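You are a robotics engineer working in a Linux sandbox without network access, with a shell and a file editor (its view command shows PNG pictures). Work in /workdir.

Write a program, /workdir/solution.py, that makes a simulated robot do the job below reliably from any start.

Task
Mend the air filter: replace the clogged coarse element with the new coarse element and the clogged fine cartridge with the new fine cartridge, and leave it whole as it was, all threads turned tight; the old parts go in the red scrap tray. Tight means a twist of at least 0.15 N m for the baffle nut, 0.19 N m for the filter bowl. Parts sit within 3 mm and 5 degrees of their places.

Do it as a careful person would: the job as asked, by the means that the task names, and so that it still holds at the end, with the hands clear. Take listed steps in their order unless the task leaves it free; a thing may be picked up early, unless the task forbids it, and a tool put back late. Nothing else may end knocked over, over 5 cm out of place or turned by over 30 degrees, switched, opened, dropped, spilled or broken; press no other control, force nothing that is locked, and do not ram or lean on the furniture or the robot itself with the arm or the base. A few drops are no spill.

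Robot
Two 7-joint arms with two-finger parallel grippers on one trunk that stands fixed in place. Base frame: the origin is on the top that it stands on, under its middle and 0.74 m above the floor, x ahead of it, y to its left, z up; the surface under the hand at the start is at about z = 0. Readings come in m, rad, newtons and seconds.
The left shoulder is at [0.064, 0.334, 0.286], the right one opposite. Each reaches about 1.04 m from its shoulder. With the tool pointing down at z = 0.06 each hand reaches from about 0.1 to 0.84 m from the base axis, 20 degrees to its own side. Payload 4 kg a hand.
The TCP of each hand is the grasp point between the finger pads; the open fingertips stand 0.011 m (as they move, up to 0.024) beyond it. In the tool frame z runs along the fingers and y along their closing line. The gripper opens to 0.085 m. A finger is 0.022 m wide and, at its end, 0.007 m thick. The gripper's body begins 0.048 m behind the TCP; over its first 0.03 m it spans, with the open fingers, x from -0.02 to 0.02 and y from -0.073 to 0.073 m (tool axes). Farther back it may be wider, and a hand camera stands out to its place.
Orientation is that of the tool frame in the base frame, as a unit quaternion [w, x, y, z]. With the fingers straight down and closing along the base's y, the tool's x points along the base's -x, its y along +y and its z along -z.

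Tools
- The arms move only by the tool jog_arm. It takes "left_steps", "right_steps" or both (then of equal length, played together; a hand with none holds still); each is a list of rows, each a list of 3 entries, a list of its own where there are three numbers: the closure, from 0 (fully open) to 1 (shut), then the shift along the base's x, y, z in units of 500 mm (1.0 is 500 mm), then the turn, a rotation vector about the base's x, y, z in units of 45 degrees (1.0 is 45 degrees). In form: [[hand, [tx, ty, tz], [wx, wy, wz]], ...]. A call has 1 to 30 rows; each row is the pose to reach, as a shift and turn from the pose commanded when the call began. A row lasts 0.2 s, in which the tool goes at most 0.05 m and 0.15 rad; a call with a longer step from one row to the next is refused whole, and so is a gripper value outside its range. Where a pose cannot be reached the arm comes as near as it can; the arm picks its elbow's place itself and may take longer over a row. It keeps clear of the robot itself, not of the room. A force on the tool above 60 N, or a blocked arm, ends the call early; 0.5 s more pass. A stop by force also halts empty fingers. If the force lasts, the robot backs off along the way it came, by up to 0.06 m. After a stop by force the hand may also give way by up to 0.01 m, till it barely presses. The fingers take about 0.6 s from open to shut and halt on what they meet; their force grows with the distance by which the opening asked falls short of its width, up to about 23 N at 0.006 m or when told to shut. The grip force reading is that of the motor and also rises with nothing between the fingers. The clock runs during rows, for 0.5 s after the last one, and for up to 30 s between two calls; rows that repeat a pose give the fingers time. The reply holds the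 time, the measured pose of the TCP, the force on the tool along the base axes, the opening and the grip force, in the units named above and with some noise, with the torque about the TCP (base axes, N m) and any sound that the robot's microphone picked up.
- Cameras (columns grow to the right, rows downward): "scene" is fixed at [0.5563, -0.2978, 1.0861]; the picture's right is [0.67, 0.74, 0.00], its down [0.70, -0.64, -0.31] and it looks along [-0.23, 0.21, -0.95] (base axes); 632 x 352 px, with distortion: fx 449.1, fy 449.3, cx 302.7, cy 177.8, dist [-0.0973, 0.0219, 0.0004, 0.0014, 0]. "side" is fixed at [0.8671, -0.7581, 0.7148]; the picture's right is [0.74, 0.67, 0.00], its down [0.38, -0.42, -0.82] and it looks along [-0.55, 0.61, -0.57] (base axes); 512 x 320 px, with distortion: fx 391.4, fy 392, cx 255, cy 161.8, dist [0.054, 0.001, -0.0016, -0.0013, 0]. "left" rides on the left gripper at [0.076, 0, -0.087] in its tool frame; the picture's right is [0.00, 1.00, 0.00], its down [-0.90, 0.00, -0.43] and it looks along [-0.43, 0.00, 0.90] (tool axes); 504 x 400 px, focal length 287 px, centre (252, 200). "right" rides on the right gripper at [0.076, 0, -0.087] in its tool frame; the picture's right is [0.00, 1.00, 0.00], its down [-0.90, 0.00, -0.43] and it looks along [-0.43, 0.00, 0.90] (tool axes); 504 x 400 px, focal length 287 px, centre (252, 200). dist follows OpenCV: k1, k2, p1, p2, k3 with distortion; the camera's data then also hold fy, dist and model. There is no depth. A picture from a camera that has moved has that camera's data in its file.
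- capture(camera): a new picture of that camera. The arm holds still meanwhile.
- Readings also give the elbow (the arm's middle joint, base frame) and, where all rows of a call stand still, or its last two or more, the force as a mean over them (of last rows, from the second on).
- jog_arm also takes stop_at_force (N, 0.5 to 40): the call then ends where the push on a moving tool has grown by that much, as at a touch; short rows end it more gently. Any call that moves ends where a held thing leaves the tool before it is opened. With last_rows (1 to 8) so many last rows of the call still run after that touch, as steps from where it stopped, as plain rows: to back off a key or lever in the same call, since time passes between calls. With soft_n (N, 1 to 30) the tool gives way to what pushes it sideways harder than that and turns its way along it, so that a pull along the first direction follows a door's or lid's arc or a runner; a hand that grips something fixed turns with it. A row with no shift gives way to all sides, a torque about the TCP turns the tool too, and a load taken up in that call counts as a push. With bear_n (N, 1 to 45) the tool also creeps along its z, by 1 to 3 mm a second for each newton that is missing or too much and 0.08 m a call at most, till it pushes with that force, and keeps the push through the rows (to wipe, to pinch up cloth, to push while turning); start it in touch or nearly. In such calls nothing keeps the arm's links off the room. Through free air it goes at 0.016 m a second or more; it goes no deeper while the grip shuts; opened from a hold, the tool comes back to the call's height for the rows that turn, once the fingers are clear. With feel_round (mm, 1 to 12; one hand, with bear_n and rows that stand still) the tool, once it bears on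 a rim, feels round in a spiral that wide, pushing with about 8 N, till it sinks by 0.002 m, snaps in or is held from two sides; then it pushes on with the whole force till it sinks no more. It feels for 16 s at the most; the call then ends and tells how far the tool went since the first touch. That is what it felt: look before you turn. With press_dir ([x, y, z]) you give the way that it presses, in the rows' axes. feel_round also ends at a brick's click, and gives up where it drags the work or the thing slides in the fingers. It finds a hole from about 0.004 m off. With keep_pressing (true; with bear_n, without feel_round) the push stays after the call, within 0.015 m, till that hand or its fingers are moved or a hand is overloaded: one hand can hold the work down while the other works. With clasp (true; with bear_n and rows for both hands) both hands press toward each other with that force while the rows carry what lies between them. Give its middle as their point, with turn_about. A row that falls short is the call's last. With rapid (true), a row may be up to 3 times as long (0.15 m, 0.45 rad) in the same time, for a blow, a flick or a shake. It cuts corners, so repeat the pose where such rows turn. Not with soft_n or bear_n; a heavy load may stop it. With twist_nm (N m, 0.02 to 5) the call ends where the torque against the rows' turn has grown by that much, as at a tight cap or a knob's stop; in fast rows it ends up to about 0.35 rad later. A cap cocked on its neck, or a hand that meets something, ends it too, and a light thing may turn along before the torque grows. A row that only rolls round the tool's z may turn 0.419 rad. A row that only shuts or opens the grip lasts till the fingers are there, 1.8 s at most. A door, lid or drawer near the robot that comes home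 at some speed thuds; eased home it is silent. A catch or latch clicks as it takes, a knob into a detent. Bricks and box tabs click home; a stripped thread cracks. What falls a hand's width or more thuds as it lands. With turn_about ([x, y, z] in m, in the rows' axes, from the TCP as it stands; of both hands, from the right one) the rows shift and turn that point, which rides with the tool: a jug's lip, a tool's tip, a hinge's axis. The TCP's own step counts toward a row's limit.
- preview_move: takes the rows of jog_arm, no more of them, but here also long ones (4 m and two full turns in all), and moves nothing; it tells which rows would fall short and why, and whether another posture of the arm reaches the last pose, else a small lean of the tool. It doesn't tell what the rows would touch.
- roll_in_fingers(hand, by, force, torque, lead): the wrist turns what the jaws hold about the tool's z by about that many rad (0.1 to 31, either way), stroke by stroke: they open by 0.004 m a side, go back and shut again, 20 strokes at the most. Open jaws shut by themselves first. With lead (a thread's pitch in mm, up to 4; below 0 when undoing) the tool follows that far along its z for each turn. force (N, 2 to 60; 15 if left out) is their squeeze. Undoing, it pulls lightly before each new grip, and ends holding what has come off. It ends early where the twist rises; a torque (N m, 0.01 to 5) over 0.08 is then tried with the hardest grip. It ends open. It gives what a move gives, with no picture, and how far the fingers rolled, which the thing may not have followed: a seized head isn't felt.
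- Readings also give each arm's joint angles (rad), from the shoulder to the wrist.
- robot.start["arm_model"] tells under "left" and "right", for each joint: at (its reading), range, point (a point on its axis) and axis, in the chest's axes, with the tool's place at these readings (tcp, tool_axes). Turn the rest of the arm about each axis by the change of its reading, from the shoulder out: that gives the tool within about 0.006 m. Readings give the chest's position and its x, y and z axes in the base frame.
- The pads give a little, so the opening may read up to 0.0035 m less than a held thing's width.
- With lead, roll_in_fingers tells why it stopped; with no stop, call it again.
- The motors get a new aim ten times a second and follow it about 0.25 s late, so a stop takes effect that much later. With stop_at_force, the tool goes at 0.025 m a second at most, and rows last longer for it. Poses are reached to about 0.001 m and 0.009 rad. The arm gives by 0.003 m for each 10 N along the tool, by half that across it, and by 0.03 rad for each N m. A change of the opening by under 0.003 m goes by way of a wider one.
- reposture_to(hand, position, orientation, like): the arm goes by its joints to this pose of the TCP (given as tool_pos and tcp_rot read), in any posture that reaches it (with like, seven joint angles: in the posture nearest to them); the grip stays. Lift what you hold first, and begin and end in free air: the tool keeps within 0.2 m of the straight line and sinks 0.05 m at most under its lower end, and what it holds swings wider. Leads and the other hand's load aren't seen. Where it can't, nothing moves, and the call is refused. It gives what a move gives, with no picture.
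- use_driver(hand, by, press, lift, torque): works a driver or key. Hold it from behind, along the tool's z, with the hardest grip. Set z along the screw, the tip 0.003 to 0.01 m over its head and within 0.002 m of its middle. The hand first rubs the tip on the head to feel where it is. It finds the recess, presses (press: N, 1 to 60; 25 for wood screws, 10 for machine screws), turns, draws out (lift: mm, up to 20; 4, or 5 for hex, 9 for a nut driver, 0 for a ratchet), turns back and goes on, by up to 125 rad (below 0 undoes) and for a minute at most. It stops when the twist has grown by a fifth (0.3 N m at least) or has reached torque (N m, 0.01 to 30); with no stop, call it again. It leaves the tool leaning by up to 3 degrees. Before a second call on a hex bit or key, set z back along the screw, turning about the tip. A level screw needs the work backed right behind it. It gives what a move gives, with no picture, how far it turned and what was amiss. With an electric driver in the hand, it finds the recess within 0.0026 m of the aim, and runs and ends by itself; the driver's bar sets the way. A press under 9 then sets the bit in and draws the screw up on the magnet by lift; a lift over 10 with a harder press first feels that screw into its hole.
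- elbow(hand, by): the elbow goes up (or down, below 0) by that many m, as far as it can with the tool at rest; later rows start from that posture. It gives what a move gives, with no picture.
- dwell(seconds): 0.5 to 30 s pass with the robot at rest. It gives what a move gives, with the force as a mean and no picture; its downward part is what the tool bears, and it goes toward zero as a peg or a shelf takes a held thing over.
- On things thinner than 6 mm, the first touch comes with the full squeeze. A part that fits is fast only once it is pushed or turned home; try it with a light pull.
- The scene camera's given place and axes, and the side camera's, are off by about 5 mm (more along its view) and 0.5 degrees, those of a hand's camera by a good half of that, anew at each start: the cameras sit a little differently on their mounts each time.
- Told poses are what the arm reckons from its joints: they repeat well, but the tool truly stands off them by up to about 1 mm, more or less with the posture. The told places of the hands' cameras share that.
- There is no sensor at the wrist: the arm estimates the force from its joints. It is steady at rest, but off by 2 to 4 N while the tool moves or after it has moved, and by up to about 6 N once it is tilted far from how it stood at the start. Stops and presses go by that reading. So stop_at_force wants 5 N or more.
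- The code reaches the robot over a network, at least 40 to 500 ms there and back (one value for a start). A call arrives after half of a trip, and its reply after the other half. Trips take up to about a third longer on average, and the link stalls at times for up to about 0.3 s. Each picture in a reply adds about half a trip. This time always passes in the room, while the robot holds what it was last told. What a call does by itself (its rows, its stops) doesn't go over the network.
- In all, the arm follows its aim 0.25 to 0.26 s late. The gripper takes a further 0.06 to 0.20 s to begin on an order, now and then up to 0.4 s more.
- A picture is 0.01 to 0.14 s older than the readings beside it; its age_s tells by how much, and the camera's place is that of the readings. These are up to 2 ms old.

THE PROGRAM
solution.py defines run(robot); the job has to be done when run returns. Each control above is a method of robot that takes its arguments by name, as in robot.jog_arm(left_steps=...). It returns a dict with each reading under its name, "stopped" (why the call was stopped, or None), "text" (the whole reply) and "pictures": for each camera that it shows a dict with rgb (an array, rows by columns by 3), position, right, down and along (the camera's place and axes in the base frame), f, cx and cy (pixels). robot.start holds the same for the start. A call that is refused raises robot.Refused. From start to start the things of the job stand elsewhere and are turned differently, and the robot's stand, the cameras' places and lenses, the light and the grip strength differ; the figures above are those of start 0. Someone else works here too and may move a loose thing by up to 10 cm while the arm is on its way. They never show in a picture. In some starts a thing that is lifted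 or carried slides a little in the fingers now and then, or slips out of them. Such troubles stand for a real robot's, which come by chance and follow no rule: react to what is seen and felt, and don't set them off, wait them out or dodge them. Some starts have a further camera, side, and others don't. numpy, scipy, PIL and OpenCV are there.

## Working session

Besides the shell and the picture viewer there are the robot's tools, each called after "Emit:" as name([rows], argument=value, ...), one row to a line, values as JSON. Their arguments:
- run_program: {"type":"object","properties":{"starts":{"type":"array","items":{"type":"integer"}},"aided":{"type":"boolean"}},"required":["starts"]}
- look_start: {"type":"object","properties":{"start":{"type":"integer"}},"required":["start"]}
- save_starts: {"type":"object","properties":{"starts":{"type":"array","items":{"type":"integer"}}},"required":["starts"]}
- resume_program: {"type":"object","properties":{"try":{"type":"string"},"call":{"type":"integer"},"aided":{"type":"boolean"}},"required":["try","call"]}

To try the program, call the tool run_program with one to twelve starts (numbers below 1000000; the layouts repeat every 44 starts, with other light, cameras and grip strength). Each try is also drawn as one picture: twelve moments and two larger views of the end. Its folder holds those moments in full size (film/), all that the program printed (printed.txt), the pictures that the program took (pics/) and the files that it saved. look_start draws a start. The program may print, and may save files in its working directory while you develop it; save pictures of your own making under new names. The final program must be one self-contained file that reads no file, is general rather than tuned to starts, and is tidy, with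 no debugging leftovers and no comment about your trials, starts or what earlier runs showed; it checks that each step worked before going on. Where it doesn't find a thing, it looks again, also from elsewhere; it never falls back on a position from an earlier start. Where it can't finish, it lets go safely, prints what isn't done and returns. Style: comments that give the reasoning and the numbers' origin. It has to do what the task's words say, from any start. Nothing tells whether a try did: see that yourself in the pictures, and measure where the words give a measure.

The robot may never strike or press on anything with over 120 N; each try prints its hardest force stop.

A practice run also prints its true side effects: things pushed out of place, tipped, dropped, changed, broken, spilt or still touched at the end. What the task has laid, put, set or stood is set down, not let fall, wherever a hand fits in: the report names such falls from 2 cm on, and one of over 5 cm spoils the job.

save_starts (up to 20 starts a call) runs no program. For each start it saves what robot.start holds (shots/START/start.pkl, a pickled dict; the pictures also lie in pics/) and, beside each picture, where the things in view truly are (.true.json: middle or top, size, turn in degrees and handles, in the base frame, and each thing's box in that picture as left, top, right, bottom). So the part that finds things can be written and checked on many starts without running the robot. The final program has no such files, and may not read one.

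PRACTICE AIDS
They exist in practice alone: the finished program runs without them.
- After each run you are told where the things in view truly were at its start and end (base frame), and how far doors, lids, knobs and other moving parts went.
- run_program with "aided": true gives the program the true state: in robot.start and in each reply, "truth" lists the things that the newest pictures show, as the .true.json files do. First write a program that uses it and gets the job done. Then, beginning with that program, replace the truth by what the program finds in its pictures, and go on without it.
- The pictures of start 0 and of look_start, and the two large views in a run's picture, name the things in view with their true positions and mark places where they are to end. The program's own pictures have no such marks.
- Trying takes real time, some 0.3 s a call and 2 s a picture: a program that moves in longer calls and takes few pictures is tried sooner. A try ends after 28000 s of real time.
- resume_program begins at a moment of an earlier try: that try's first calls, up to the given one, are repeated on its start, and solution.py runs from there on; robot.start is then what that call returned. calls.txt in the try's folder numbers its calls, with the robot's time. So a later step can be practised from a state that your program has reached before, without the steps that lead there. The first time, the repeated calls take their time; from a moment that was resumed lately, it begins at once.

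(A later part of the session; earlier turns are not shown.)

```bash
cd /workdir && ls && wc -l src/*.py && cat build.sh && cat src/a_head.py
```

```text
build.sh
cam.py
core.py
ctx.sh
dev_collect.py
dev_log.py
ds.py
ed.py
lay.py
lib0.py
mock.py
mock1.txt
mock2.txt
mos.py
ov.py
ov2.py
pics
runs
sh.sh
shots
solution.py
src
src_v1
start0
stat.py
t1.py
t2.py
t_box.py
t_cls.py
t_col.py
t_crop.py
t_det.py
t_head.py
t_part.py
t_scene.py
t_show.py
v
vis.py
   294 src/a_head.py
   312 src/b_vision.py
   331 src/c_motion.py
   462 src/d_room.py
   642 src/e_job.py
  2041 total
#!/bin/bash
# build.sh [devfile]
cd /workdir; cat src/a_head.py src/b_vision.py src/c_motion.py src/d_room.py src/e_job.py > core.py; cp core.py solution.py
for f in "$@"; do cat $f >> solution.py; done
python -c "import ast;ast.parse(open('solution.py').read())"; wc -l solution.py
"""Service a two-stage air filter with a two-armed robot.

The fixed cameras give a rough map of the bench, a hand camera refines each place just before the
hand goes there, and touch gives the last millimetre. All lengths are in metres, all angles in
radians. The sizes of parts, furniture and robot were measured in pictures and by touch.
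"""
import itertools
from contextlib import suppress
from dataclasses import dataclass, field, replace

import cv2
import numpy as np
from scipy.sparse.csgraph import dijkstra
from scipy.spatial.transform import Rotation

UP = np.array([0.0, 0.0, 1.0])
TURN = 2 * np.pi
FULL_OPENING = 0.085
MOST_SLIDE = 0.014  # a load that touches down this much early may just have slid in the fingers
HOVER = 0.135       # with the TCP this high the fingers clear any loose part, wherever it has gone

PLATE = np.array([0.125, 0.055, 0.005])     # half length, half width, thickness
STATION_OFFSET = 0.052                      # from the plate's middle to either filter
HOUSING_TOP = 0.062
TRAY = np.array([0.085, 0.065, 0.035])      # half length, half width, height
TRAY_FLOOR = 0.004
BIN = np.array([0.075, 0.118, 0.125])       # the yellow parts bin, likewise
CAMERA = np.array([0.076, 0, -0.087])       # a hand camera's place in the tool frame
LEAFLET = np.array([0.21, 0.153, 0.265])    # half width, how far its face leans back, height


@dataclass(frozen=True)
class Kind:
    """What a kind of part is like. All are round, so a foot point and an axis give their pose."""
    radius: float
    height: float
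    width: float            # the opening that the fingers read when they hold it
    grip: float             # the TCP's height above its foot when it is held
    seat: float             # its foot's height when it is fitted
    shape: tuple            # the cylinders that a camera sees: (radius, from, to)
    reversible: bool        # whether its ends are alike
    pitch: float = 0.0      # of its thread, if it has one
    travel: float = 0.0     # from where the thread takes to where it is home
    twists: tuple = ()      # tightening torques in N m: the one aimed at, then ones that will do


# The fingertips reach 0.023 m past the TCP. The grips keep them above the bench for the flat nut,
# above the neck for the inserts and above the collar for a bowl. Of the clear bowls only the collar
# and the drain plug show. The twists are twice what the job asks, then a fifth more than it asks.
BOWL = Kind(0.0255, 0.094, 0.0485, 0.054, HOUSING_TOP, ((0.0255, 0, 0.018), (0.007, 0.075, 0.087)),
            False, 0.002, 0.004, (0.38, 0.3, 0.23))
NUT = Kind(0.0155, 0.013, 0.0307, 0.0265, 0.096, ((0.0155, 0, 0.013),),
           True, 0.001, 0.006, (0.3, 0.24, 0.18))
ELEMENT = Kind(0.013, 0.034, 0.0257, 0.04, HOUSING_TOP, ((0.013, 0, 0.034),), True)
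CARTRIDGE = Kind(0.014, 0.055, 0.028, 0.044, HOUSING_TOP, ((0.014, 0, 0.055),), False)


@dataclass(eq=False)
class Part:
    name: str
    kind: Kind
    colours: tuple              # the one that tells it apart, then any other that it has
    station: "Station"
    place: str                  # "filter", "bench", "hand", "tray" or "lost"
    foot: np.ndarray = None     # for a lost part, where it was last known to be
    axis: np.ndarray = field(default_factory=UP.copy)
    rise: float = 0.0           # how far up its thread the turns so far should have brought it
    fallen: bool = False        # whether it has slipped from the fingers and not been held since
    sure: bool = True           # whether it is known which of its ends is the foot
    misses: list = field(default_factory=list)      # places where it seemed to be, and was not

    @property
    def middle(self):
        return self.foot + self.axis * self.kind.height / 2

    @property
    def anchor(self):
        """The middle of the piece of it that shows best."""
        return self.foot + self.axis * np.mean(self.kind.shape[0][1:])

    @property
    def upright(self):
        return self.axis[2] > 0.9

    @property
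    def lying(self):
        return abs(self.axis[2]) < 0.5

    def span(self, rot):
        """The opening at which the fingers of a hand so turned hold it: end to end, or across."""
        return self.kind.height if abs(self.axis @ rot[:, 1]) > 0.7 else self.kind.width

    def hold(self, pos, rot):
        """Its foot and axis in the tool frame, once the pads have centred it and lined it up."""
        middle, axis = (self.middle - pos) @ rot * (1, 0, 1), self.axis @ rot
        axis = unit(axis * ((0, 1, 0) if abs(axis[1]) > 0.7 else (1, 0, 1)))
        return middle - axis * self.kind.height / 2, axis

    def turn_over(self):
        self.foot, self.axis = self.foot + self.axis * self.kind.height, -self.axis


@dataclass(eq=False)
class Station:
    """One of the two filters on the plate."""
    side: int                   # the end of the plate that it is on
    pin: tuple                  # radius and top of the stud or spigot in its middle
    centre: np.ndarray = None
    felt: bool = False          # whether the centre was found by touch, not only seen
    arm: "Arm" = None


class Setback(Exception):
    """A step did not work; the caller may try again in another way."""


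# ------------------------------------------------------------------------------------ geometry

def rotation(vector):
    return Rotation.from_rotvec(vector).as_matrix()


def rotation_vector(matrix):
    return Rotation.from_matrix(matrix).as_rotvec()


def spin(angle):
    """Rotation (or a stack of rotations) about the vertical."""
    return rotation(np.multiply.outer(angle, UP))


def hand_rotation(yaw, lean=0.0):
    """Fingers down, closing along a level line; a positive lean raises the camera's side."""
    return spin(yaw) @ np.diag([-1.0, 1.0, -1.0]) @ rotation(np.multiply.outer(lean, [0, 1.0, 0]))


def unit(vector):
    return vector / np.maximum(np.linalg.norm(vector, axis=-1, keepdims=True), 1e-9)


def frame_along(axis):
    """A right-handed frame whose z is the given axis."""
    side = unit(np.cross(UP if abs(axis[2]) < 0.9 else [1.0, 0, 0], axis))
    return np.stack([side, np.cross(axis, side), axis], axis=1)


def grid(*ranges):
    return np.array(list(itertools.product(*ranges)), float)


def at_height(point, height):
    return np.array([point[0], point[1], height])


def placed(poses, points):
    """Points given in a thing's own frame, for each of its poses (x, y, yaw) on the bench."""
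    poses = np.atleast_2d(poses)
    shift = np.pad(poses[:, :2], ((0, 0), (0, 1)))
    return np.atleast_2d(points) @ spin(poses[:, 2]).transpose(0, 2, 1) + shift[:, None]


def rectangle(half_x, half_y, height, count=12):
    along = np.linspace(-1, 1, count)
    rim = np.vstack([grid(along, (-1, 1)), grid((-1, 1), along[1:-1])])
    return np.column_stack([rim * [half_x, half_y], np.full(len(rim), height)])


def climb(score, start, step, halvings=4):
    """Pattern search for the best score near start. Returns the score and where it is."""
    best, step = np.array(start, float), np.array(step, float)
    moves = grid(*[(0, -1, 1) if size else (0,) for size in step])
    for _ in range(halvings + 1):
        for _ in range(12):
            scores = score(best + moves * step)
            choice = np.argmax(scores)
            best += moves[choice] * step
            if choice == 0:
                break
        step /= 2
    return scores[choice], best


class Chain:
    """One arm's kinematics, for many postures at once."""

    def __init__(self, start, side):
        model = start["arm_model"][side]
        chest, origin = np.array(start["chest axes"]).T, np.array(start["chest position"])
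        self.zero = np.array(model["at"])
        self.low, self.high = np.array(model["range"]).T
        self.points = np.array(model["point"]) @ chest.T + origin
        self.axes = unit(np.array(model["axis"]) @ chest.T)
        self.tcp = chest @ model["tcp"] + origin
        self.rot = rotation(rotation_vector(chest @ np.array(model["tool_axes"]).T))
        self.skews = [np.cross(np.eye(3), axis) for axis in self.axes]

    def forward(self, joints):
        """The TCP, the tool's axes, and each joint's point and axis."""
        change = (np.atleast_2d(joints) - self.zero)[:, :, None, None]
        rot, shift = np.tile(np.eye(3), (len(change), 1, 1)), np.zeros((len(change), 3))
        points, axes = [], []
        for k, skew in enumerate(self.skews):
            points.append(rot @ self.points[k] + shift)
            axes.append(rot @ self.axes[k])
            rot = rot @ (np.eye(3) + np.sin(change[:, k]) * skew
                         + (1 - np.cos(change[:, k])) * (skew @ skew))
            shift = points[-1] - rot @ self.points[k]
        return rot @ self.tcp + shift, rot @ self.rot, np.stack(points, 1), np.stack(axes, 1)

    def inverse(self, pos, rot, near=None):
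        """Joint angles for tool poses, NaN where there are none.

        The third joint, which swings the elbow, is held: at zero (elbow up) or as in near.
        """
        pos, rot = np.reshape(pos, (-1, 3)), np.reshape(rot, (-1, 3, 3))
        count = max(len(pos), len(rot))
        pos, rot = np.broadcast_to(pos, (count, 3)), np.broadcast_to(rot, (count, 3, 3))
        if near is None:
            joints = np.tile([0, 0.6, 0, 1.8, 0, 0.74, 0], (count, 1))
            out = pos - 0.3 * rot[:, :, 2] - self.points[0]
            joints[:, 0] = np.arctan2(out[:, 1], out[:, 0]) * np.sign(self.axes[0, 2])
            twist = self.forward(joints)[1].transpose(0, 2, 1) @ rot
            sense = np.sign(self.axes[6] @ self.rot[:, 2])
            joints[:, 6] = sense * np.arctan2(twist[:, 1, 0] - twist[:, 0, 1],
                                              twist[:, 0, 0] + twist[:, 1, 1])
        else:
            joints = np.array(np.broadcast_to(near, (count, 7)))
        for _ in range(25):
            tcp, tool, points, axes = self.forward(joints)
            error = np.hstack([pos - tcp, 0.3 * rotation_vector(rot @ tool.transpose(0, 2, 1))])
            if np.abs(error).max() < 1e-4:
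                break
            slopes = np.concatenate([np.cross(axes, tcp[:, None] - points), 0.3 * axes], axis=2)
            slopes[:, 2] = 0
            step = np.linalg.solve(slopes @ slopes.transpose(0, 2, 1) + 1e-4 * np.eye(7),
                                   slopes @ error[..., None])[..., 0]
            joints += step / np.maximum(1, 2 * np.abs(step).max(axis=1, keepdims=True))
        if near is None:
            joints = (joints + np.pi) % TURN - np.pi
        joints[np.abs(error).max(axis=1) > 1e-3] = np.nan
        return joints

    def usable(self, joints, slack=1.0):
        """Whether postures keep off the joints' ends.

        The wrist's roll gets the widest berth: near its end the arm swings the elbow out instead.
        """
        berth = slack * np.array([0.15, 0.1, 0, 0.03, 0.9, 0.1, 0.6])
        stretch = slack * np.array([0, 0, 0, 0.2, 0, 0, 0])
        return ((joints > self.low + berth + stretch) & (joints < self.high - berth)).all(axis=-1)


def hand_balls(opening):
    """The hand as balls (x, y, z, radius) in the tool frame; the first twelve are the fingers."""
    tip = np.interp(opening, [0.03, 0.05, 0.07, 0.085], [0.023, 0.0205, 0.016, 0.011])
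    knuckle = np.interp(opening, [0, 0.085], [0.032, 0.075])
    sides = (-1, 1)
    balls = [(x * 0.006, y * (opening / 2 + 0.0065), tip - back, 0.0065)
             for back in (0.006, 0.018, 0.030) for x in sides for y in sides]
    balls += [(x * 0.007, y * (reach - 0.014), z, 0.014) for x in sides for y in sides
              for reach, z in ((knuckle, -0.028), (knuckle / 2 + 0.036, -0.052), (0.068, -0.076))]
    balls += [(0, y * 0.02, -0.068, 0.022) for y in sides]                          # palm
    balls += [(0, 0, z, 0.04) for z in (-0.115, -0.15, -0.19, -0.23, -0.27)]        # body
    balls += [(0.08, 0, -0.095, 0.023), (0.05, 0, -0.1, 0.02), (-0.04, 0, -0.097, 0.023)]  # camera
    balls += [(0.056, y, -0.15, 0.026) for y in (-0.025, 0, 0.025)]                 # wrist camera
    return np.array(balls)


def link_balls(points):
    """Centres and radii of balls along the upper arm and the forearm."""
    share = np.linspace(0, 1, 8)[:, None]
    upper = points[:, None, 1] + share[1:] * (points[:, None, 3] - points[:, None, 1])
    fore = points[:, None, 3] + share[1:] * (points[:, None, 5] - points[:, None, 3])
    return np.concatenate([upper, fore], axis=1), np.repeat([0.06, 0.055], 7)


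def arm_balls(chain, joints, on_hand):
    """Centres (for each posture) and radii of the balls on the hand, then those of the links."""
    tcp, rot, points, _ = chain.forward(joints)
    centres, radii = link_balls(points)
    hand = on_hand[:, :3] @ rot.transpose(0, 2, 1) + tcp[:, None]
    return np.concatenate([hand, centres], axis=1), np.concatenate([on_hand[:, 3], radii])


# The robot's mast as rods (one end, the other end, radius): its foot, bracket, pole and head.
MAST = [((0, 0, 0), (0, 0, 0.05), 0.055), ((-0.09, 0, 0.095), (0.05, 0, 0.095), 0.04),
        ((0, 0, 0.11), (-0.155, 0, 0.74), 0.027), ((-0.15, 0, 0.78), (-0.12, 0, 0.86), 0.055)]


def column(chain):
    """An arm's column and shoulder, as rods."""
    shoulder = at_height(chain.points[0], chain.points[1, 2])
    return [(at_height(shoulder, 0), shoulder, 0.049), (shoulder - 0.05 * UP, shoulder, 0.064)]
```

```bash
cd /workdir && cat src/b_vision.py
```

```text
# -------------------------------------------------------------------------------------- vision

def ramp(value, zero, one):
    return np.clip((value - zero) / (one - zero), 0, 1)


class View:
    """A picture, sorted into colours, with the camera that took it."""

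    def __init__(self, picture):
        self.position = np.array(picture["position"], float)
        self.axes = np.array([picture[name] for name in ("right", "down", "along")], float)
        self.focal = np.array([picture["f"], picture.get("fy", picture["f"])])
        self.centre = np.array([picture["cx"], picture["cy"]])
        self.lens = np.array(picture.get("dist", np.zeros(5)), float)
        self.logs = np.log(cv2.GaussianBlur(picture["rgb"].astype(np.float32), (0, 0), 0.7) + 4)
        self.open = np.ones(self.logs.shape[:2], np.float32)    # 0 where the robot is in the way

        # The bench's blue paint is the reference for white and for brightness. Against grey it
        # has 0.26 less red and 0.23 more blue than green, in logarithms.
        red, green, blue = np.moveaxis(self.logs, 2, 0)
        red, blue = red - green, blue - green
        bluest = np.percentile((blue - red)[::4, ::4], 90)
        paint = (blue - red > np.clip(bluest - 0.12, 0.15, 0.28)) & (blue > 0.03) & (green > 3.6)
        if paint.sum() > 500:
            red = red - np.median(red[paint]) - 0.26
            blue = blue - np.median(blue[paint]) + 0.23
        light = green - np.median(green[paint] if paint.sum() > 500 else green)
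        # Shadows and sheen come and go, so light and dark are judged against what is around.
        size = 2 * int(0.018 * self.focal[0] / max(self.position[2], 0.15)) + 1
        around = cv2.medianBlur(np.clip(128 + 64 * light[::2, ::2], 0, 255).astype(np.uint8), size)
        relief = light - (cv2.resize(around, light.shape[::-1]).astype(np.float32) - 128) / 64
        cool = blue - red
        grey = ramp(np.hypot(red, blue + 0.04), 0.26, 0.16)
        dull = ramp(np.hypot(red + 0.1, blue - 0.12), 0.4, 0.27)
        self.colours = {
            "bench": ramp(cool, 0.2, 0.36) * ramp(blue, 0.02, 0.1) * ramp(light, -1.1, -0.8),
            "orange": ramp(blue, -0.1, -0.5) * ramp(red + blue, -0.05, -0.3) * ramp(red, -0.1, 0),
            "red": ramp(red, 0.1, 0.45) * ramp(red + blue, -0.1, 0.1),
            "paper": grey * ramp(light, -0.1, 0.15),
            "white": grey * ramp(light, -0.45, -0.15),
            "green": ramp(red, -0.12, -0.35) * ramp(blue, 0.02, -0.15),
            "brown": ramp(cool, -0.1, -0.4) * ramp(cool, -1.5, -1.2) * ramp(red + blue, 0.35, 0.15),
            "blue": np.maximum(ramp(cool, 0.6, 0.85) * ramp(blue, 0.15, 0.3),
                               ramp(relief, 0.15, 0.3) * ramp(cool, 0.4, 0.5)),
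            "dark": np.maximum(ramp(relief, -0.12, -0.4) * dull, grey * ramp(light, 0.1, -0.15)),
        }
        self.light = light

    def project(self, points):
        local = (points - self.position) @ self.axes.T
        flat = local[..., :2] / np.maximum(local[..., 2:], 0.01)
        x, y = flat[..., 0], flat[..., 1]
        k1, k2, p1, p2, k3 = self.lens
        r2 = np.minimum(x * x + y * y, 2.0)     # the lens model holds only inside the picture
        gain = 1 + r2 * (k1 + r2 * (k2 + r2 * k3))
        bent = np.stack([x * gain + 2 * p1 * x * y + p2 * (r2 + 2 * x * x),
                         y * gain + 2 * p2 * x * y + p1 * (r2 + 2 * y * y)], axis=-1)
        return bent * self.focal + self.centre

    def ground(self, pixels, height=0.0):
        """Where the rays through these pixels meet a level plane."""
        flat = (np.reshape(pixels, (-1, 1, 2)) - self.centre) / self.focal
        flat = cv2.undistortPoints(flat, np.eye(3), self.lens)[:, 0]
        rays = np.column_stack([flat, np.ones(len(flat))]) @ self.axes
        reach = (height - self.position[2]) / np.minimum(rays[:, 2:], -0.05)
        return self.position + rays * reach

    def read(self, image, points):
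        """An image's values at points in space; zero outside of the picture."""
        pixels = np.clip(self.project(points), -9, 9999).astype(np.float32)
        flat = pixels.reshape(-1, pixels.shape[-2], 2)
        values = np.vstack([cv2.remap(image, flat[k:k + 30000], None, cv2.INTER_LINEAR)
                            for k in range(0, len(flat), 30000)])
        return values.reshape(pixels.shape[:-1] + image.shape[2:])

    def any_of(self, colours):
        return np.max([self.colours[name] for name in colours], axis=0)

    def share(self, colour, points):
        """The share of the points that are seen to have this colour."""
        return self.read(self.colours[colour] * self.open, points).mean(axis=-1)

    def shows(self, part):
        """Whether most of a part would be in sight, if it were where it is thought to be."""
        rim = outline(self, part.foot[None], part.axis[None], part.kind.shape[:1], 0)
        return self.read(self.open, rim).mean() > 0.75

    def hide_robot(self, centres, radii):
        """Marks what these balls cover. The robot is grey and black, so colours stay in view."""
        depths = (centres - self.position) @ self.axes[2]
        for pixel, depth, radius in zip(self.project(centres), depths, radii):
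            if depth > radius and np.abs(pixel).max() < 3000:
                size = int(self.focal[0] * radius / depth) + 2
                cv2.circle(self.open, tuple(map(int, pixel)), size, 0, -1)
        vivid = self.any_of(("bench", "orange", "red", "green"))
        self.open[(vivid > 0.9) & (self.light > -0.9)] = 1

    def hide_hull(self, corners):
        pixels = np.clip(self.project(corners), -3000, 3000).astype(np.int32)
        cv2.fillConvexPoly(self.open, cv2.convexHull(pixels), 0)

    def blobs(self, colour, height, least, most, gap=1):
        """Middles of the patches of a colour whose areas, at that height, lie between two sizes."""
        mask = (self.colours[colour] * self.open > 0.5).astype(np.uint8)
        mask = cv2.morphologyEx(mask, cv2.MORPH_CLOSE, np.ones((gap, gap), np.uint8))
        _, _, stats, pixels = cv2.connectedComponentsWithStats(mask)
        if len(pixels) < 2:
            return np.zeros((0, 3))
        points = self.ground(pixels[1:], height)
        scale = (points - self.position) @ self.axes[2] / self.focal[0]
        areas = stats[1:, cv2.CC_STAT_AREA] * scale ** 2
        return points[(areas > least) & (areas < most)]


def best_pose(score, seeds, reach):
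    """The best pose (x, y, yaw) within reach of any seed, with its score."""
    around = np.arange(-reach, reach + 0.005, 0.012)
    offsets = grid(around, around, np.arange(0, np.pi, np.pi / 18))
    results = [(0.0, None)]
    for seed in seeds:
        poses = offsets + at_height(seed, 0)
        results += [climb(score, pose, (0.006, 0.006, 0.08), 5)
                    for pose in poses[np.argsort(-score(poses))[:3]]]
    return max(results, key=lambda result: result[0])


def plate_score(view, bands):
    """Scores poses by an orange rim with the bench just outside and grey housings inside."""
    inner, outer = (np.vstack([rectangle(*(PLATE[:2] + side * band), PLATE[2]) for band in bands])
                    for side in (-1, 1))
    housings = rectangle(0.07, 0.022, HOUSING_TOP, 6)
    contrast = (view.colours["orange"] - view.colours["bench"]) * view.open
    return lambda poses: (view.read(contrast, placed(poses, inner)).mean(axis=-1)
                          - view.read(contrast, placed(poses, outer)).mean(axis=-1)
                          - view.share("orange", placed(poses, housings))) / 2


def fit_plate(view, pose):
    """The plate's pose as this view has it, from a rough one. None if too little of it shows."""
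    around = np.arange(-0.024, 0.025, 0.008)
    poses = pose + grid(around, around, [0])
    rough = poses[np.argmax(plate_score(view, (0.006, 0.014))(poses))]
    pixel = np.linalg.norm(at_height(pose, 0) - view.position) / view.focal[0]
    score, pose = climb(plate_score(view, (1.5 * pixel, 3 * pixel)), rough, (0.004, 0.004, 0.03), 5)
    return pose if score > 0.3 else None


def nut_vote(view, plate):
    """Above zero if the blue nut shows on the plate's first filter, below zero on its second."""
    top = grid(*[np.linspace(-0.011, 0.011, 5)] * 2, [NUT.seat + NUT.height])
    first, second = (placed(plate, top + [side * STATION_OFFSET, 0, 0]) for side in (-1, 1))
    cool = np.clip(view.logs[..., 2] - view.logs[..., 0], 0, 1)
    shown = view.read(view.open, first) * view.read(view.open, second)
    return ((view.read(cool, first) - view.read(cool, second)) * shown).mean()


def find_plate(views):
    """The plate's pose, with its x pointing from the coarse filter to the fine one."""
    found = [best_pose(plate_score(view, (0.006, 0.014)), view.blobs("orange", 0, 0.002, 0.04, 5),
                       0.072) for view in views]
    score, pose = max(found, key=lambda result: result[0])
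    if score < 0.45:
        return None
    fits = [(view, fit_plate(view, pose)) for view in views]
    vote = sum(nut_vote(view, fit) for view, fit in fits if fit is not None)
    return pose + [0, 0, np.pi * (vote < 0)] if abs(vote) > 0.15 else None


def find_box(view, colour, size, seeds):
    """The score and pose of an open box of one colour, such as the tray."""
    rim, foot = (rectangle(*(size[:2] - 0.007), height) for height in (size[2], 0.005))
    outside = [rectangle(*(size[:2] + 0.006), height) for height in (size[2], 0)]
    inside = np.vstack([rim, foot[::2], rectangle(*size[:2] / 2, size[2], 4)])

    def score(poses):
        # Where a wall's outside shows, the colour reaches past the rim but not past the foot.
        spill = np.minimum(*(view.read(view.colours[colour], placed(poses, ring)) for ring in outside))
        return (view.share(colour, placed(poses, inside)) - spill.mean(axis=-1)
                - view.share("bench", placed(poses, np.vstack([rim, foot]))))

    return best_pose(score, seeds, 0.6 * size[:2].max())


def leaflet_face(across, up):
    """Points on the leaflet's face, from the middle of its lower edge; 1 is its rim."""
    return grid(across, up)[:, [0, 1, 1]] * LEAFLET


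def find_leaflet(views, plate):
    """The leaflet is a sheet that hides the bench, with bench before and beside it."""
    face = leaflet_face(np.linspace(-0.96, 0.96, 12), np.linspace(0.03, 0.97, 8))
    rim = np.vstack([leaflet_face(np.linspace(-0.96, 0.96, 16), [0.03]),
                     leaflet_face((-0.96, 0.96), np.linspace(0.03, 0.97, 8))])
    beside = np.vstack([grid(np.linspace(-0.2, 0.2, 16), [-0.01], [0]),
                        leaflet_face((-1.05, 1.05), np.linspace(0.03, 0.97, 8))])

    def score(poses):
        return sum(view.share("paper", placed(poses, np.vstack([face, rim])))
                   - 3 * view.share("bench", placed(poses, np.vstack([face, rim])))
                   + view.share("bench", placed(poses, beside)) for view in views)

    # It stands beside the filter and faces it, so that whoever works there can read it.
    offsets = grid(np.arange(-0.3, 0.31, 0.03), np.arange(0.06, 0.42, 0.03),
                   np.arange(-0.6, 0.61, 0.15))
    poses = np.column_stack([placed(plate, offsets * [1, 1, 0])[0, :, :2], offsets[:, 2] + plate[2]])
    found = [climb(score, pose, (0.015, 0.015, 0.07)) for pose in poses[np.argsort(-score(poses))[:5]]]
    score, pose = max(found, key=lambda result: result[0])
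    return pose if score > 0.6 else None


def bench_points(view):
    """Points of the bench's top that a picture shows. Specks and the dark blue sign are left out."""
    mask = (view.colours["bench"] * view.open > 0.9) & (view.light > -0.45)
    mask = cv2.morphologyEx(mask.astype(np.uint8), cv2.MORPH_OPEN, np.ones((11, 11), np.uint8))
    pixels = 3 * np.argwhere(mask[::3, ::3])[:, ::-1]
    return view.ground(pixels) if len(pixels) else np.zeros((0, 3))


def outline(view, anchors, axes, shape, grow):
    """Points round the silhouettes of cylinders that are grown (or shrunk) all round."""
    eye = unit(view.position - anchors)
    side = unit(np.cross(axes, eye))
    front = np.cross(side, axes)
    facing = np.sign((axes * eye).sum(axis=1))[:, None]
    points = []
    for radius, low, high in shape:
        # The camera's side of a cylinder is outlined by its far end, the other side by its near end.
        count = 2 * int(radius / 0.0013)
        angles = np.r_[(np.arange(count) + 0.5) * TURN / count, 0, 0, 0, np.pi, np.pi, np.pi]
        ends = np.r_[-np.sign(np.sin(angles[:count])), -0.6, 0, 0.6, -0.6, 0, 0.6] * facing
        along = (low + high) / 2 + ends * ((high - low) / 2 + grow)
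        ring = np.cos(angles)[:, None] * side[:, None] + np.sin(angles)[:, None] * front[:, None]
        points.append(anchors[:, None] + along[..., None] * axes[:, None] + (radius + grow) * ring)
    return np.concatenate(points, axis=1)


def find_part(view, part, seeds):
    """Yields the best standing and lying fit (score, foot, axis) at each seed on what carries it."""
    kind = part.kind
    anchor = np.mean(kind.shape[0][1:])
    shape = [(radius, low - anchor, high - anchor) for radius, low, high in kind.shape]
    layers = np.dstack([view.logs, view.any_of(part.colours)])
    ground = view.any_of(("bench", "red", "orange"))
    foreign = view.any_of({"green", "brown", "red", "paper", "blue"} - set(part.colours))
    foreign = np.maximum(foreign - layers[..., 3], 0)

    def pose_of(poses, level, lying):
        axes = spin(poses[:, 2])[:, :, 0] if lying else np.tile(UP, (len(poses), 1))
        height = level + (kind.radius if lying else anchor)
        return np.column_stack([poses[:, :2], np.full(len(poses), height)]), axes

    def score(poses, level, lying, band):
        # Its own colours just inside of the outline and not outside, and a sharp change across it.
        inner, outer = (outline(view, *pose_of(poses, level, lying), shape, grow)
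                        for grow in (-band, band))
        change = view.read(layers, inner) - view.read(layers, outer)
        evidence = 0.4 * change[..., 3] + 0.6 * np.tanh(np.linalg.norm(change[..., :3], axis=-1) / 0.35)
        seen = view.read(view.open, outer)
        return (evidence * seen + 0.3 * (1 - seen)).mean(axis=1)    # hidden is weak evidence

    def likeness(middle, axis, band):
        # It must have no other thing's colour, and be on something that a part can rest on.
        inner, outer = (outline(view, middle[None], axis[None], shape[:1], grow)
                        for grow in (-band, 2 * band))
        value = (ramp(view.read(foreign, inner).mean(), 0.5, 0.1)
                 * ramp(view.read(ground, outer).mean(), 0.1, 0.6))
        if kind is CARTRIDGE:       # their caps are all alike, so a side that shows has to fit
            eye = unit(view.position - middle)
            side = (middle + np.linspace(-0.015, 0.015, 9)[:, None] * axis
                    + kind.radius * unit(eye - (eye @ axis) * axis))
            value *= max(ramp(view.share(part.colours[0], side), 0, 0.25),
                         ramp(abs(eye @ axis), 0.95, 0.98))
        return value

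    for seed, lying in itertools.product(seeds, (False, True)):
        band = max(0.0012, 1.4 * np.linalg.norm(seed - view.position) / view.focal[0])
        around, headings = np.linspace(-0.018, 0.018, 10), np.arange(72 if lying else 1) * TURN / 72
        poses = grid(around, around, headings[:36:3]) + at_height(seed, 0)
        # A bowl's plug is easily missed at first, so a second round tries all headings again.
        for _ in range(1 + lying):
            rough = poses[np.argmax(score(poses, seed[2], lying, max(band, 0.0022)))]
            value, pose = climb(lambda poses: score(poses, seed[2], lying, band), rough,
                                (0.002, 0.002, 0.08 * lying), 3)
            poses = pose + grid([0], [0], headings)
        (middle,), (axis,) = pose_of(pose[None], seed[2], lying)
        yield value * likeness(middle, axis, band), middle - anchor * axis, axis


def find_foot(view, part):
    """1 if a cartridge's bore is at its supposed foot, -1 if not, 0 if neither end shows well."""
    facing = part.axis @ unit(view.position - part.middle)
    end = part.middle + np.sign(facing) * part.axis * part.kind.height / 2
    ring = spin(np.arange(16) * TURN / 16)[:, :, 0] @ frame_along(part.axis).T
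    middle, rim = (end + np.vstack([radius * ring for radius in radii])
                   for radii in ((0.001, 0.003), (0.0085, 0.0105)))
    if (abs(facing) < 0.4 or np.linalg.norm(view.position - end) > 0.36
            or view.read(view.open, rim).mean() < 0.9):
        return 0
    # The bore is darker than the cap by 0.5 to 1.4 in logarithms; a closed cap varies by 0.2.
    bore = np.median(view.read(view.light, rim)) - np.median(view.read(view.light, middle)) > 0.35
    return 1 if bore == (facing < 0) else -1


def part_seeds(view, part, level):
    """Patches that have the part's colour and are not too large or too small for it."""
    radius, low, high = part.kind.shape[0]
    area = 2 * radius * (high - low) + np.pi * radius ** 2
    height = (low + high) / 2
    return view.blobs(part.colours[0], level + height, 0.03 * area, 2.5 * area, 3) - height * UP
```

```bash
cd /workdir && cat src/c_motion.py
```

```text
# -------------------------------------------------------------------------------------- solids
# A solid is (middle, axes, half sizes, padding, whether its cross section is round).

def box(middle, half, axes, pad):
    return middle, axes, half, pad, False


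def block(pose, middle, half, pad, tip=0.0):
    """A box that is given in the frame of a thing on the bench."""
    return box(placed(pose, middle)[0, 0], half, spin(pose[2]) @ rotation([tip, 0, 0]), pad)


def rod(one, other, radius):
    one, other = np.array(one, float), np.array(other, float)
    half = (0, 0, np.linalg.norm(other - one) / 2)
    return (one + other) / 2, frame_along(unit(other - one)), half, radius, False


def drum(foot, axis, radius, height, pad):
    return foot + axis * height / 2, frame_along(axis), (radius, radius, height / 2), pad, True


def gaps(solids, centres, radii):
    """Each ball's distance to the nearest solid; below zero inside of one."""
    middle, axes, half, pad, is_round = (np.array(item, np.float32) for item in zip(*solids))
    points = np.reshape(centres, (-1, 3)).astype(np.float32)
    x, y, z = (np.abs(points @ axes[:, :, k].T - (middle * axes[:, :, k]).sum(axis=1))
               for k in range(3))
    is_round = is_round > 0
    x[:, is_round] = np.hypot(x[:, is_round], y[:, is_round])
    y[:, is_round] = 0
    x, y, z = x - half[:, 0], y - half[:, 1], z - half[:, 2]
    outside = np.sqrt(np.maximum(x, 0) ** 2 + np.maximum(y, 0) ** 2 + np.maximum(z, 0) ** 2)
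    inside = np.minimum(np.maximum(np.maximum(x, y), z), 0)
    return (outside + inside - pad).min(axis=1).reshape(np.shape(centres)[:-1]) - radii


def part_balls(kind, foot, axis):
    """A held part as three rings of balls."""
    size = min(kind.radius / 3, kind.height / 2)
    angle, height = grid(np.arange(6) * TURN / 6, np.linspace(size, kind.height - size, 3)).T
    ring = kind.radius - size
    local = np.column_stack([ring * np.cos(angle), ring * np.sin(angle), height])
    return np.column_stack([local @ frame_along(axis).T + foot, np.full(len(local), size)])


def route(chain, start, goal, on_hand, clearance, laden):
    """Postures that lead from start to goal with room to spare, or None.

    This is a lazy road map in joint space: the cheapest way through a set of postures is tested leg
    by leg, and legs that fail are struck out. A load is carried low, so that it cannot fall far.
    """
    ends = np.array([start, goal])
    end_balls = arm_balls(chain, ends, on_hand)[0]
    end_gaps = clearance(ends)

    def free(joints):
        # Two centimetres of room are wanted; less will do close to an end that has less itself.
        balls = arm_balls(chain, joints, on_hand)[0]
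        away = np.linalg.norm(balls[:, None] - end_balls, axis=-1).max(axis=-1)
        return clearance(joints) > np.minimum(0.02, (end_gaps + 0.2 * away).min(axis=1)) - 0.003

    def leg_free(one, other):
        balls = arm_balls(chain, np.linspace(one, other, 5), on_hand)[0]
        length = np.linalg.norm(np.diff(balls, axis=0), axis=-1).sum(axis=0).max()
        return free(np.linspace(one, other, int(length / 0.02) + 3)).all()

    if end_gaps[1] < -0.003:
        return None
    if leg_free(start, goal):
        return [goal]
    pos, rot = chain.forward(ends)[:2]
    raised = [chain.inverse(pos + lift * UP, rot, ends)
              for lift in (0.03, 0.06, 0.09, 0.13, 0.18, 0.25)]
    chance = np.random.default_rng(0)
    nodes, verdicts = ends, {}
    for count in (0, 60, 200):
        wobble = chance.normal(size=(count, 7)) * [0.4, 0.3, 0, 0.35, 0, 0.15, 0.7]
        wobble[:, 5] -= wobble[:, 1] + wobble[:, 3]     # keeps the tool about as upright as it was
        fresh = start + chance.random((count, 1)) * (goal - start) + wobble
        fresh = fresh if count else np.vstack(raised)
        fresh = fresh[chain.usable(fresh, 0.7)]
        nodes = np.vstack([nodes, fresh[free(fresh)]]) if len(fresh) else nodes
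        tcp = chain.forward(nodes)[0]
        length = np.linalg.norm(tcp[:, None] - tcp, axis=-1)
        cost = (length * (1 + (4 * (tcp[:, None, 2] + tcp[:, 2]) if laden else 0))
                + 0.1 * np.linalg.norm(nodes[:, None] - nodes, axis=-1) + 0.01)
        for (one, other), verdict in verdicts.items():
            if not verdict:
                cost[one, other] = cost[other, one] = 0
        for _ in range(400):
            before = dijkstra(cost, indices=1, return_predecessors=True)[1]
            if before[0] < 0:
                break
            path = [0]
            while path[-1] != 1:
                path.append(before[path[-1]])
            for one, other in zip(path, path[1:]):
                if (one, other) not in verdicts:
                    verdicts[one, other] = leg_free(nodes[one], nodes[other])
                if not verdicts[one, other]:
                    cost[one, other] = cost[other, one] = 0
                    break
            else:
                return list(nodes[path[1:]])
    return None


# ----------------------------------------------------------------------------------------- arm

class Slipped(Setback):
    """The fingers have lost what they held."""


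class Arm:
    """One arm, moved to poses in the base frame."""

    def __init__(self, robot, side, readings):
        self.robot, self.side, self.readings = robot, side, readings
        self.chain = Chain(robot.start, side)
        self.closure = np.clip(1 - self.opening / FULL_OPENING, 0, 1)
        self.part = None            # what the fingers hold
        self.hold = None            # its foot and axis in the tool frame
        self.span = 0.0             # the opening at which they took it
        self.aim = self.pos, self.rot

    @property
    def pos(self):
        return np.array(self.readings[self.side + "_tool_pos"])

    @property
    def rot(self):
        return Rotation.from_quat(np.roll(self.readings[self.side + "_tcp_rot"], -1)).as_matrix()

    @property
    def joints(self):
        return np.array(self.readings[self.side + "_joint angles"])

    @property
    def opening(self):
        return self.readings[self.side + "_opening"]

    @property
    def foot(self):
        """Where the foot of the held part is."""
        return self.pos + self.rot @ self.hold[0]

    @property
    def stride(self):
        """The length of a row. A load goes slowly, so that it would not roll far if it fell."""
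        return 0.02 if self.part else 0.038

    @property
    def lost_load(self):
        return self.part is not None and self.opening < 0.6 * self.span

    def on_hand(self):
        """Balls on the hand as it is now, and on its load."""
        balls = hand_balls(self.opening)
        return np.vstack([balls, part_balls(self.part.kind, *self.hold)]) if self.part else balls

    def solids(self):
        """The moving links as they stand, for the other arm to keep clear of."""
        points = self.chain.forward(self.joints)[2][0]
        tip, knuckles, wrist = (self.pos - back * self.rot[:, 2] for back in (0.02, 0.13, 0.31))
        return [rod(points[1], points[3], 0.075), rod(points[3], points[5], 0.07),
                rod(wrist, knuckles, 0.06),
                box(knuckles + 0.03 * self.rot[:, 0], (0.07, 0.05, 0.04), self.rot, 0.015),
                box(tip - 0.02 * self.rot[:, 2], (0.02, 0.075, 0.06), self.rot, 0.015)]

    def clearance(self, joints, on_hand, solids):
        """For each posture, the room left to the solids and the height above the bench."""
        centres, radii = arm_balls(self.chain, joints, on_hand)
        hand = slice(len(on_hand))
        # The arm picks its elbow's place itself, so the elbow needs more room than its size.
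        radii[hand.stop:] += 0.005 * (7 - np.abs(np.arange(-6, 8)))
        own = gaps([rod(*item) for item in column(self.chain)], centres[:, hand], radii[hand]).min(axis=1)
        return (np.minimum(gaps(solids, centres, radii).min(axis=1), own - 0.005),
                (centres[..., 2] - radii).min(axis=1))

    def call(self, tool, expected=None, **arguments):
        """Runs a tool that moves, and tells whether it ended at the expected kind of stop."""
        try:
            reply = getattr(self.robot, tool)(**arguments)
        except self.robot.Refused as refusal:
            raise Setback(f"{tool} was refused: {refusal}")
        self.readings.update(reply)
        stopped = reply["stopped"]
        if stopped or tool != "jog_arm":
            self.aim = self.pos, self.rot
        if self.lost_load or (self.part and "left the tool" in (stopped or "")):
            raise Slipped(f"the {self.part.name} slipped out of the fingers")
        if stopped and not (expected and expected in stopped):
            raise Setback(stopped)
        return bool(stopped)

    def send(self, rows, expected=None, **options):
        """Plays rows of (closure, position, rotation). The robot wants them relative to its aim."""
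        pos, rot = self.aim
        steps = [[float(closure), ((to_pos - pos) / 0.5).tolist(),
                  (rotation_vector(to_rot @ rot.T) / (np.pi / 4)).tolist()]
                 for closure, to_pos, to_rot in rows]
        self.closure, self.aim = rows[-1][0], rows[-1][1:]
        stopped = self.call("jog_arm", expected, **{self.side + "_steps": steps}, **options)
        if np.linalg.norm(self.pos - self.aim[0]) > 0.008 and "bear_n" not in options:
            self.aim = self.pos, self.rot
            raise Setback(f"the {self.side} hand fell short of {rows[-1][1].round(3)}")
        return stopped

    def follow(self, poses, **options):
        """Passes through poses, 21 to a call so that no call turns the tool near half round."""
        for first in range(0, len(poses), 21):
            if self.send([(self.closure, *pose) for pose in poses[first:first + 21]], **options):
                return True
        return False

    def line(self, pos, rot):
        """Poses on the straight way from the aim, at most a stride and 0.11 rad apart."""
        from_pos, from_rot = self.aim
        shift, turn = pos - from_pos, rotation_vector(rot @ from_rot.T)
        count = int(max(np.linalg.norm(shift) / self.stride, np.linalg.norm(turn) / 0.11)) + 1
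        return [(from_pos + share * shift, rotation(share * turn) @ from_rot)
                for share in np.arange(1, count + 1) / count]

    def arrive(self):
        """After a move in free air: tells whether the pose is as good as it gets.

        Each move ends up to a millimetre off by chance, so only a larger miss counts in full.
        """
        pos, rot = self.aim
        shift, turn = self.pos - pos, rotation_vector(self.rot @ rot.T)
        exact = np.abs(shift).max() < 0.0012 and np.linalg.norm(turn) < 0.016
        share = 0.3 if exact else 1.0
        self.aim = pos + share * shift, rotation(share * turn) @ rot
        return exact

    def glide(self, pos, rot=None):
        """Goes straight through free air, and makes up for what is missing."""
        rot = self.aim[1] if rot is None else rot
        for _ in range(2):
            self.follow(self.line(pos, rot))
            if self.arrive():
                break

    def probe(self, height, force):
        """Goes slowly up or down to a height. Tells whether a touch ended the move before that."""
        pos, rot = self.aim
        return self.follow(self.line(at_height(pos, height), rot), stop_at_force=force,
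                           expected="as much as was asked")

    def rise(self, height):
        """Goes up towards a height, as far as it can."""
        try:
            self.probe(height, 20)
        except Slipped:
            raise
        except Setback:
            pass

    def drive(self, path, pos, rot):
        """Follows postures to a pose. By the joints, if the elbow has to be brought up as well."""
        joints = self.joints
        if abs(joints[2]) > 0.4 or abs(joints[4]) > 1.9:
            for posture in path:
                tcp, tool = (item[0] for item in self.chain.forward(posture)[:2])
                self.call("reposture_to", hand=self.side, position=tcp.tolist(),
                          orientation=np.roll(Rotation.from_matrix(tool).as_quat(), 1).tolist(),
                          like=posture.tolist())
            return self.glide(pos, rot)
        dense = np.vstack([np.linspace(one, other, 100)
                           for one, other in zip([joints] + path, path)])
        tcp, tool = self.chain.forward(dense)[:2]
        tcp += np.linspace(self.aim[0] - tcp[0], pos - tcp[-1], len(tcp))   # the model's own error
        turns = np.linalg.norm(rotation_vector(tool[1:] @ tool[:-1].transpose(0, 2, 1)), axis=1)
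        shifts = np.linalg.norm(np.diff(tcp, axis=0), axis=1)
        rows = np.cumsum(np.maximum(shifts / self.stride, turns / 0.1))
        picks = np.searchsorted(rows, np.linspace(0, rows[-1], int(rows[-1]) + 2)[1:-1]) + 1
        self.follow([(tcp[k], tool[k]) for k in picks] + [(pos, rot)])
        if not self.arrive():
            self.glide(pos, rot)

    def rolling(self, pos, rot, angle, rise=0.0, closure=1.0):
        """Rows that roll the upright tool by an angle, rising evenly meanwhile.

        The wrist manages 0.23 rad a row; at any more the arm swings its elbow round to help.
        """
        count = int(abs(angle) / 0.23) + 1
        return [(closure, pos + share * rise * UP, spin(share * angle) @ rot)
                for share in np.arange(1, count + 1) / count]

    def regripping(self, kind, pos, angle):
        """Rows that open a little, roll the hand round the part, let it settle and shut again."""
        rot, loose = self.aim[1], 1 - (kind.width + 0.01) / FULL_OPENING
        rows = [(self.closure, pos, rot), (loose, pos, rot)]
        rows += self.rolling(pos, rot, angle, closure=loose)
        return rows + [rows[-1], (1.0, *rows[-1][1:])]

    def regrip(self, part, pos, angle):
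        self.send(self.regripping(part.kind, pos, angle))
        self.check_grip(part)

    def roll_to(self, rot):
        """The roll about the vertical from the aim to this rotation."""
        return rotation_vector(rot @ self.aim[1].T)[2]

    def press(self, force, **options):
        """Pushes along the tool with a force, and takes the push off again."""
        if not self.send([(1.0, *self.aim)] * 6, "sank and bears", bear_n=force, **options):
            # The push stays in the robot's aim: the arm gives by 0.3 mm for each newton.
            self.aim = self.pos - 0.0003 * force * UP, self.aim[1]
            self.send([(1.0, self.pos, self.aim[1])])

    def open(self, width):
        self.part = None
        self.send([(1 - min(width / FULL_OPENING, 1), *self.aim)])

    def check_grip(self, part):
        if abs(self.opening - part.span(self.rot)) > 0.005:
            raise Setback(f"the fingers shut to {self.opening:.3f} m, not on the {part.name}")

    def shut(self, part):
        self.send([(1.0, *self.aim)])
        self.check_grip(part)

    def carry(self, part):
        """Notes that the fingers hold a part, and how."""
        self.part, part.place, part.fallen = part, "hand", False
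        self.hold, self.span = part.hold(self.pos, self.rot), self.opening
        part.misses.clear()
```

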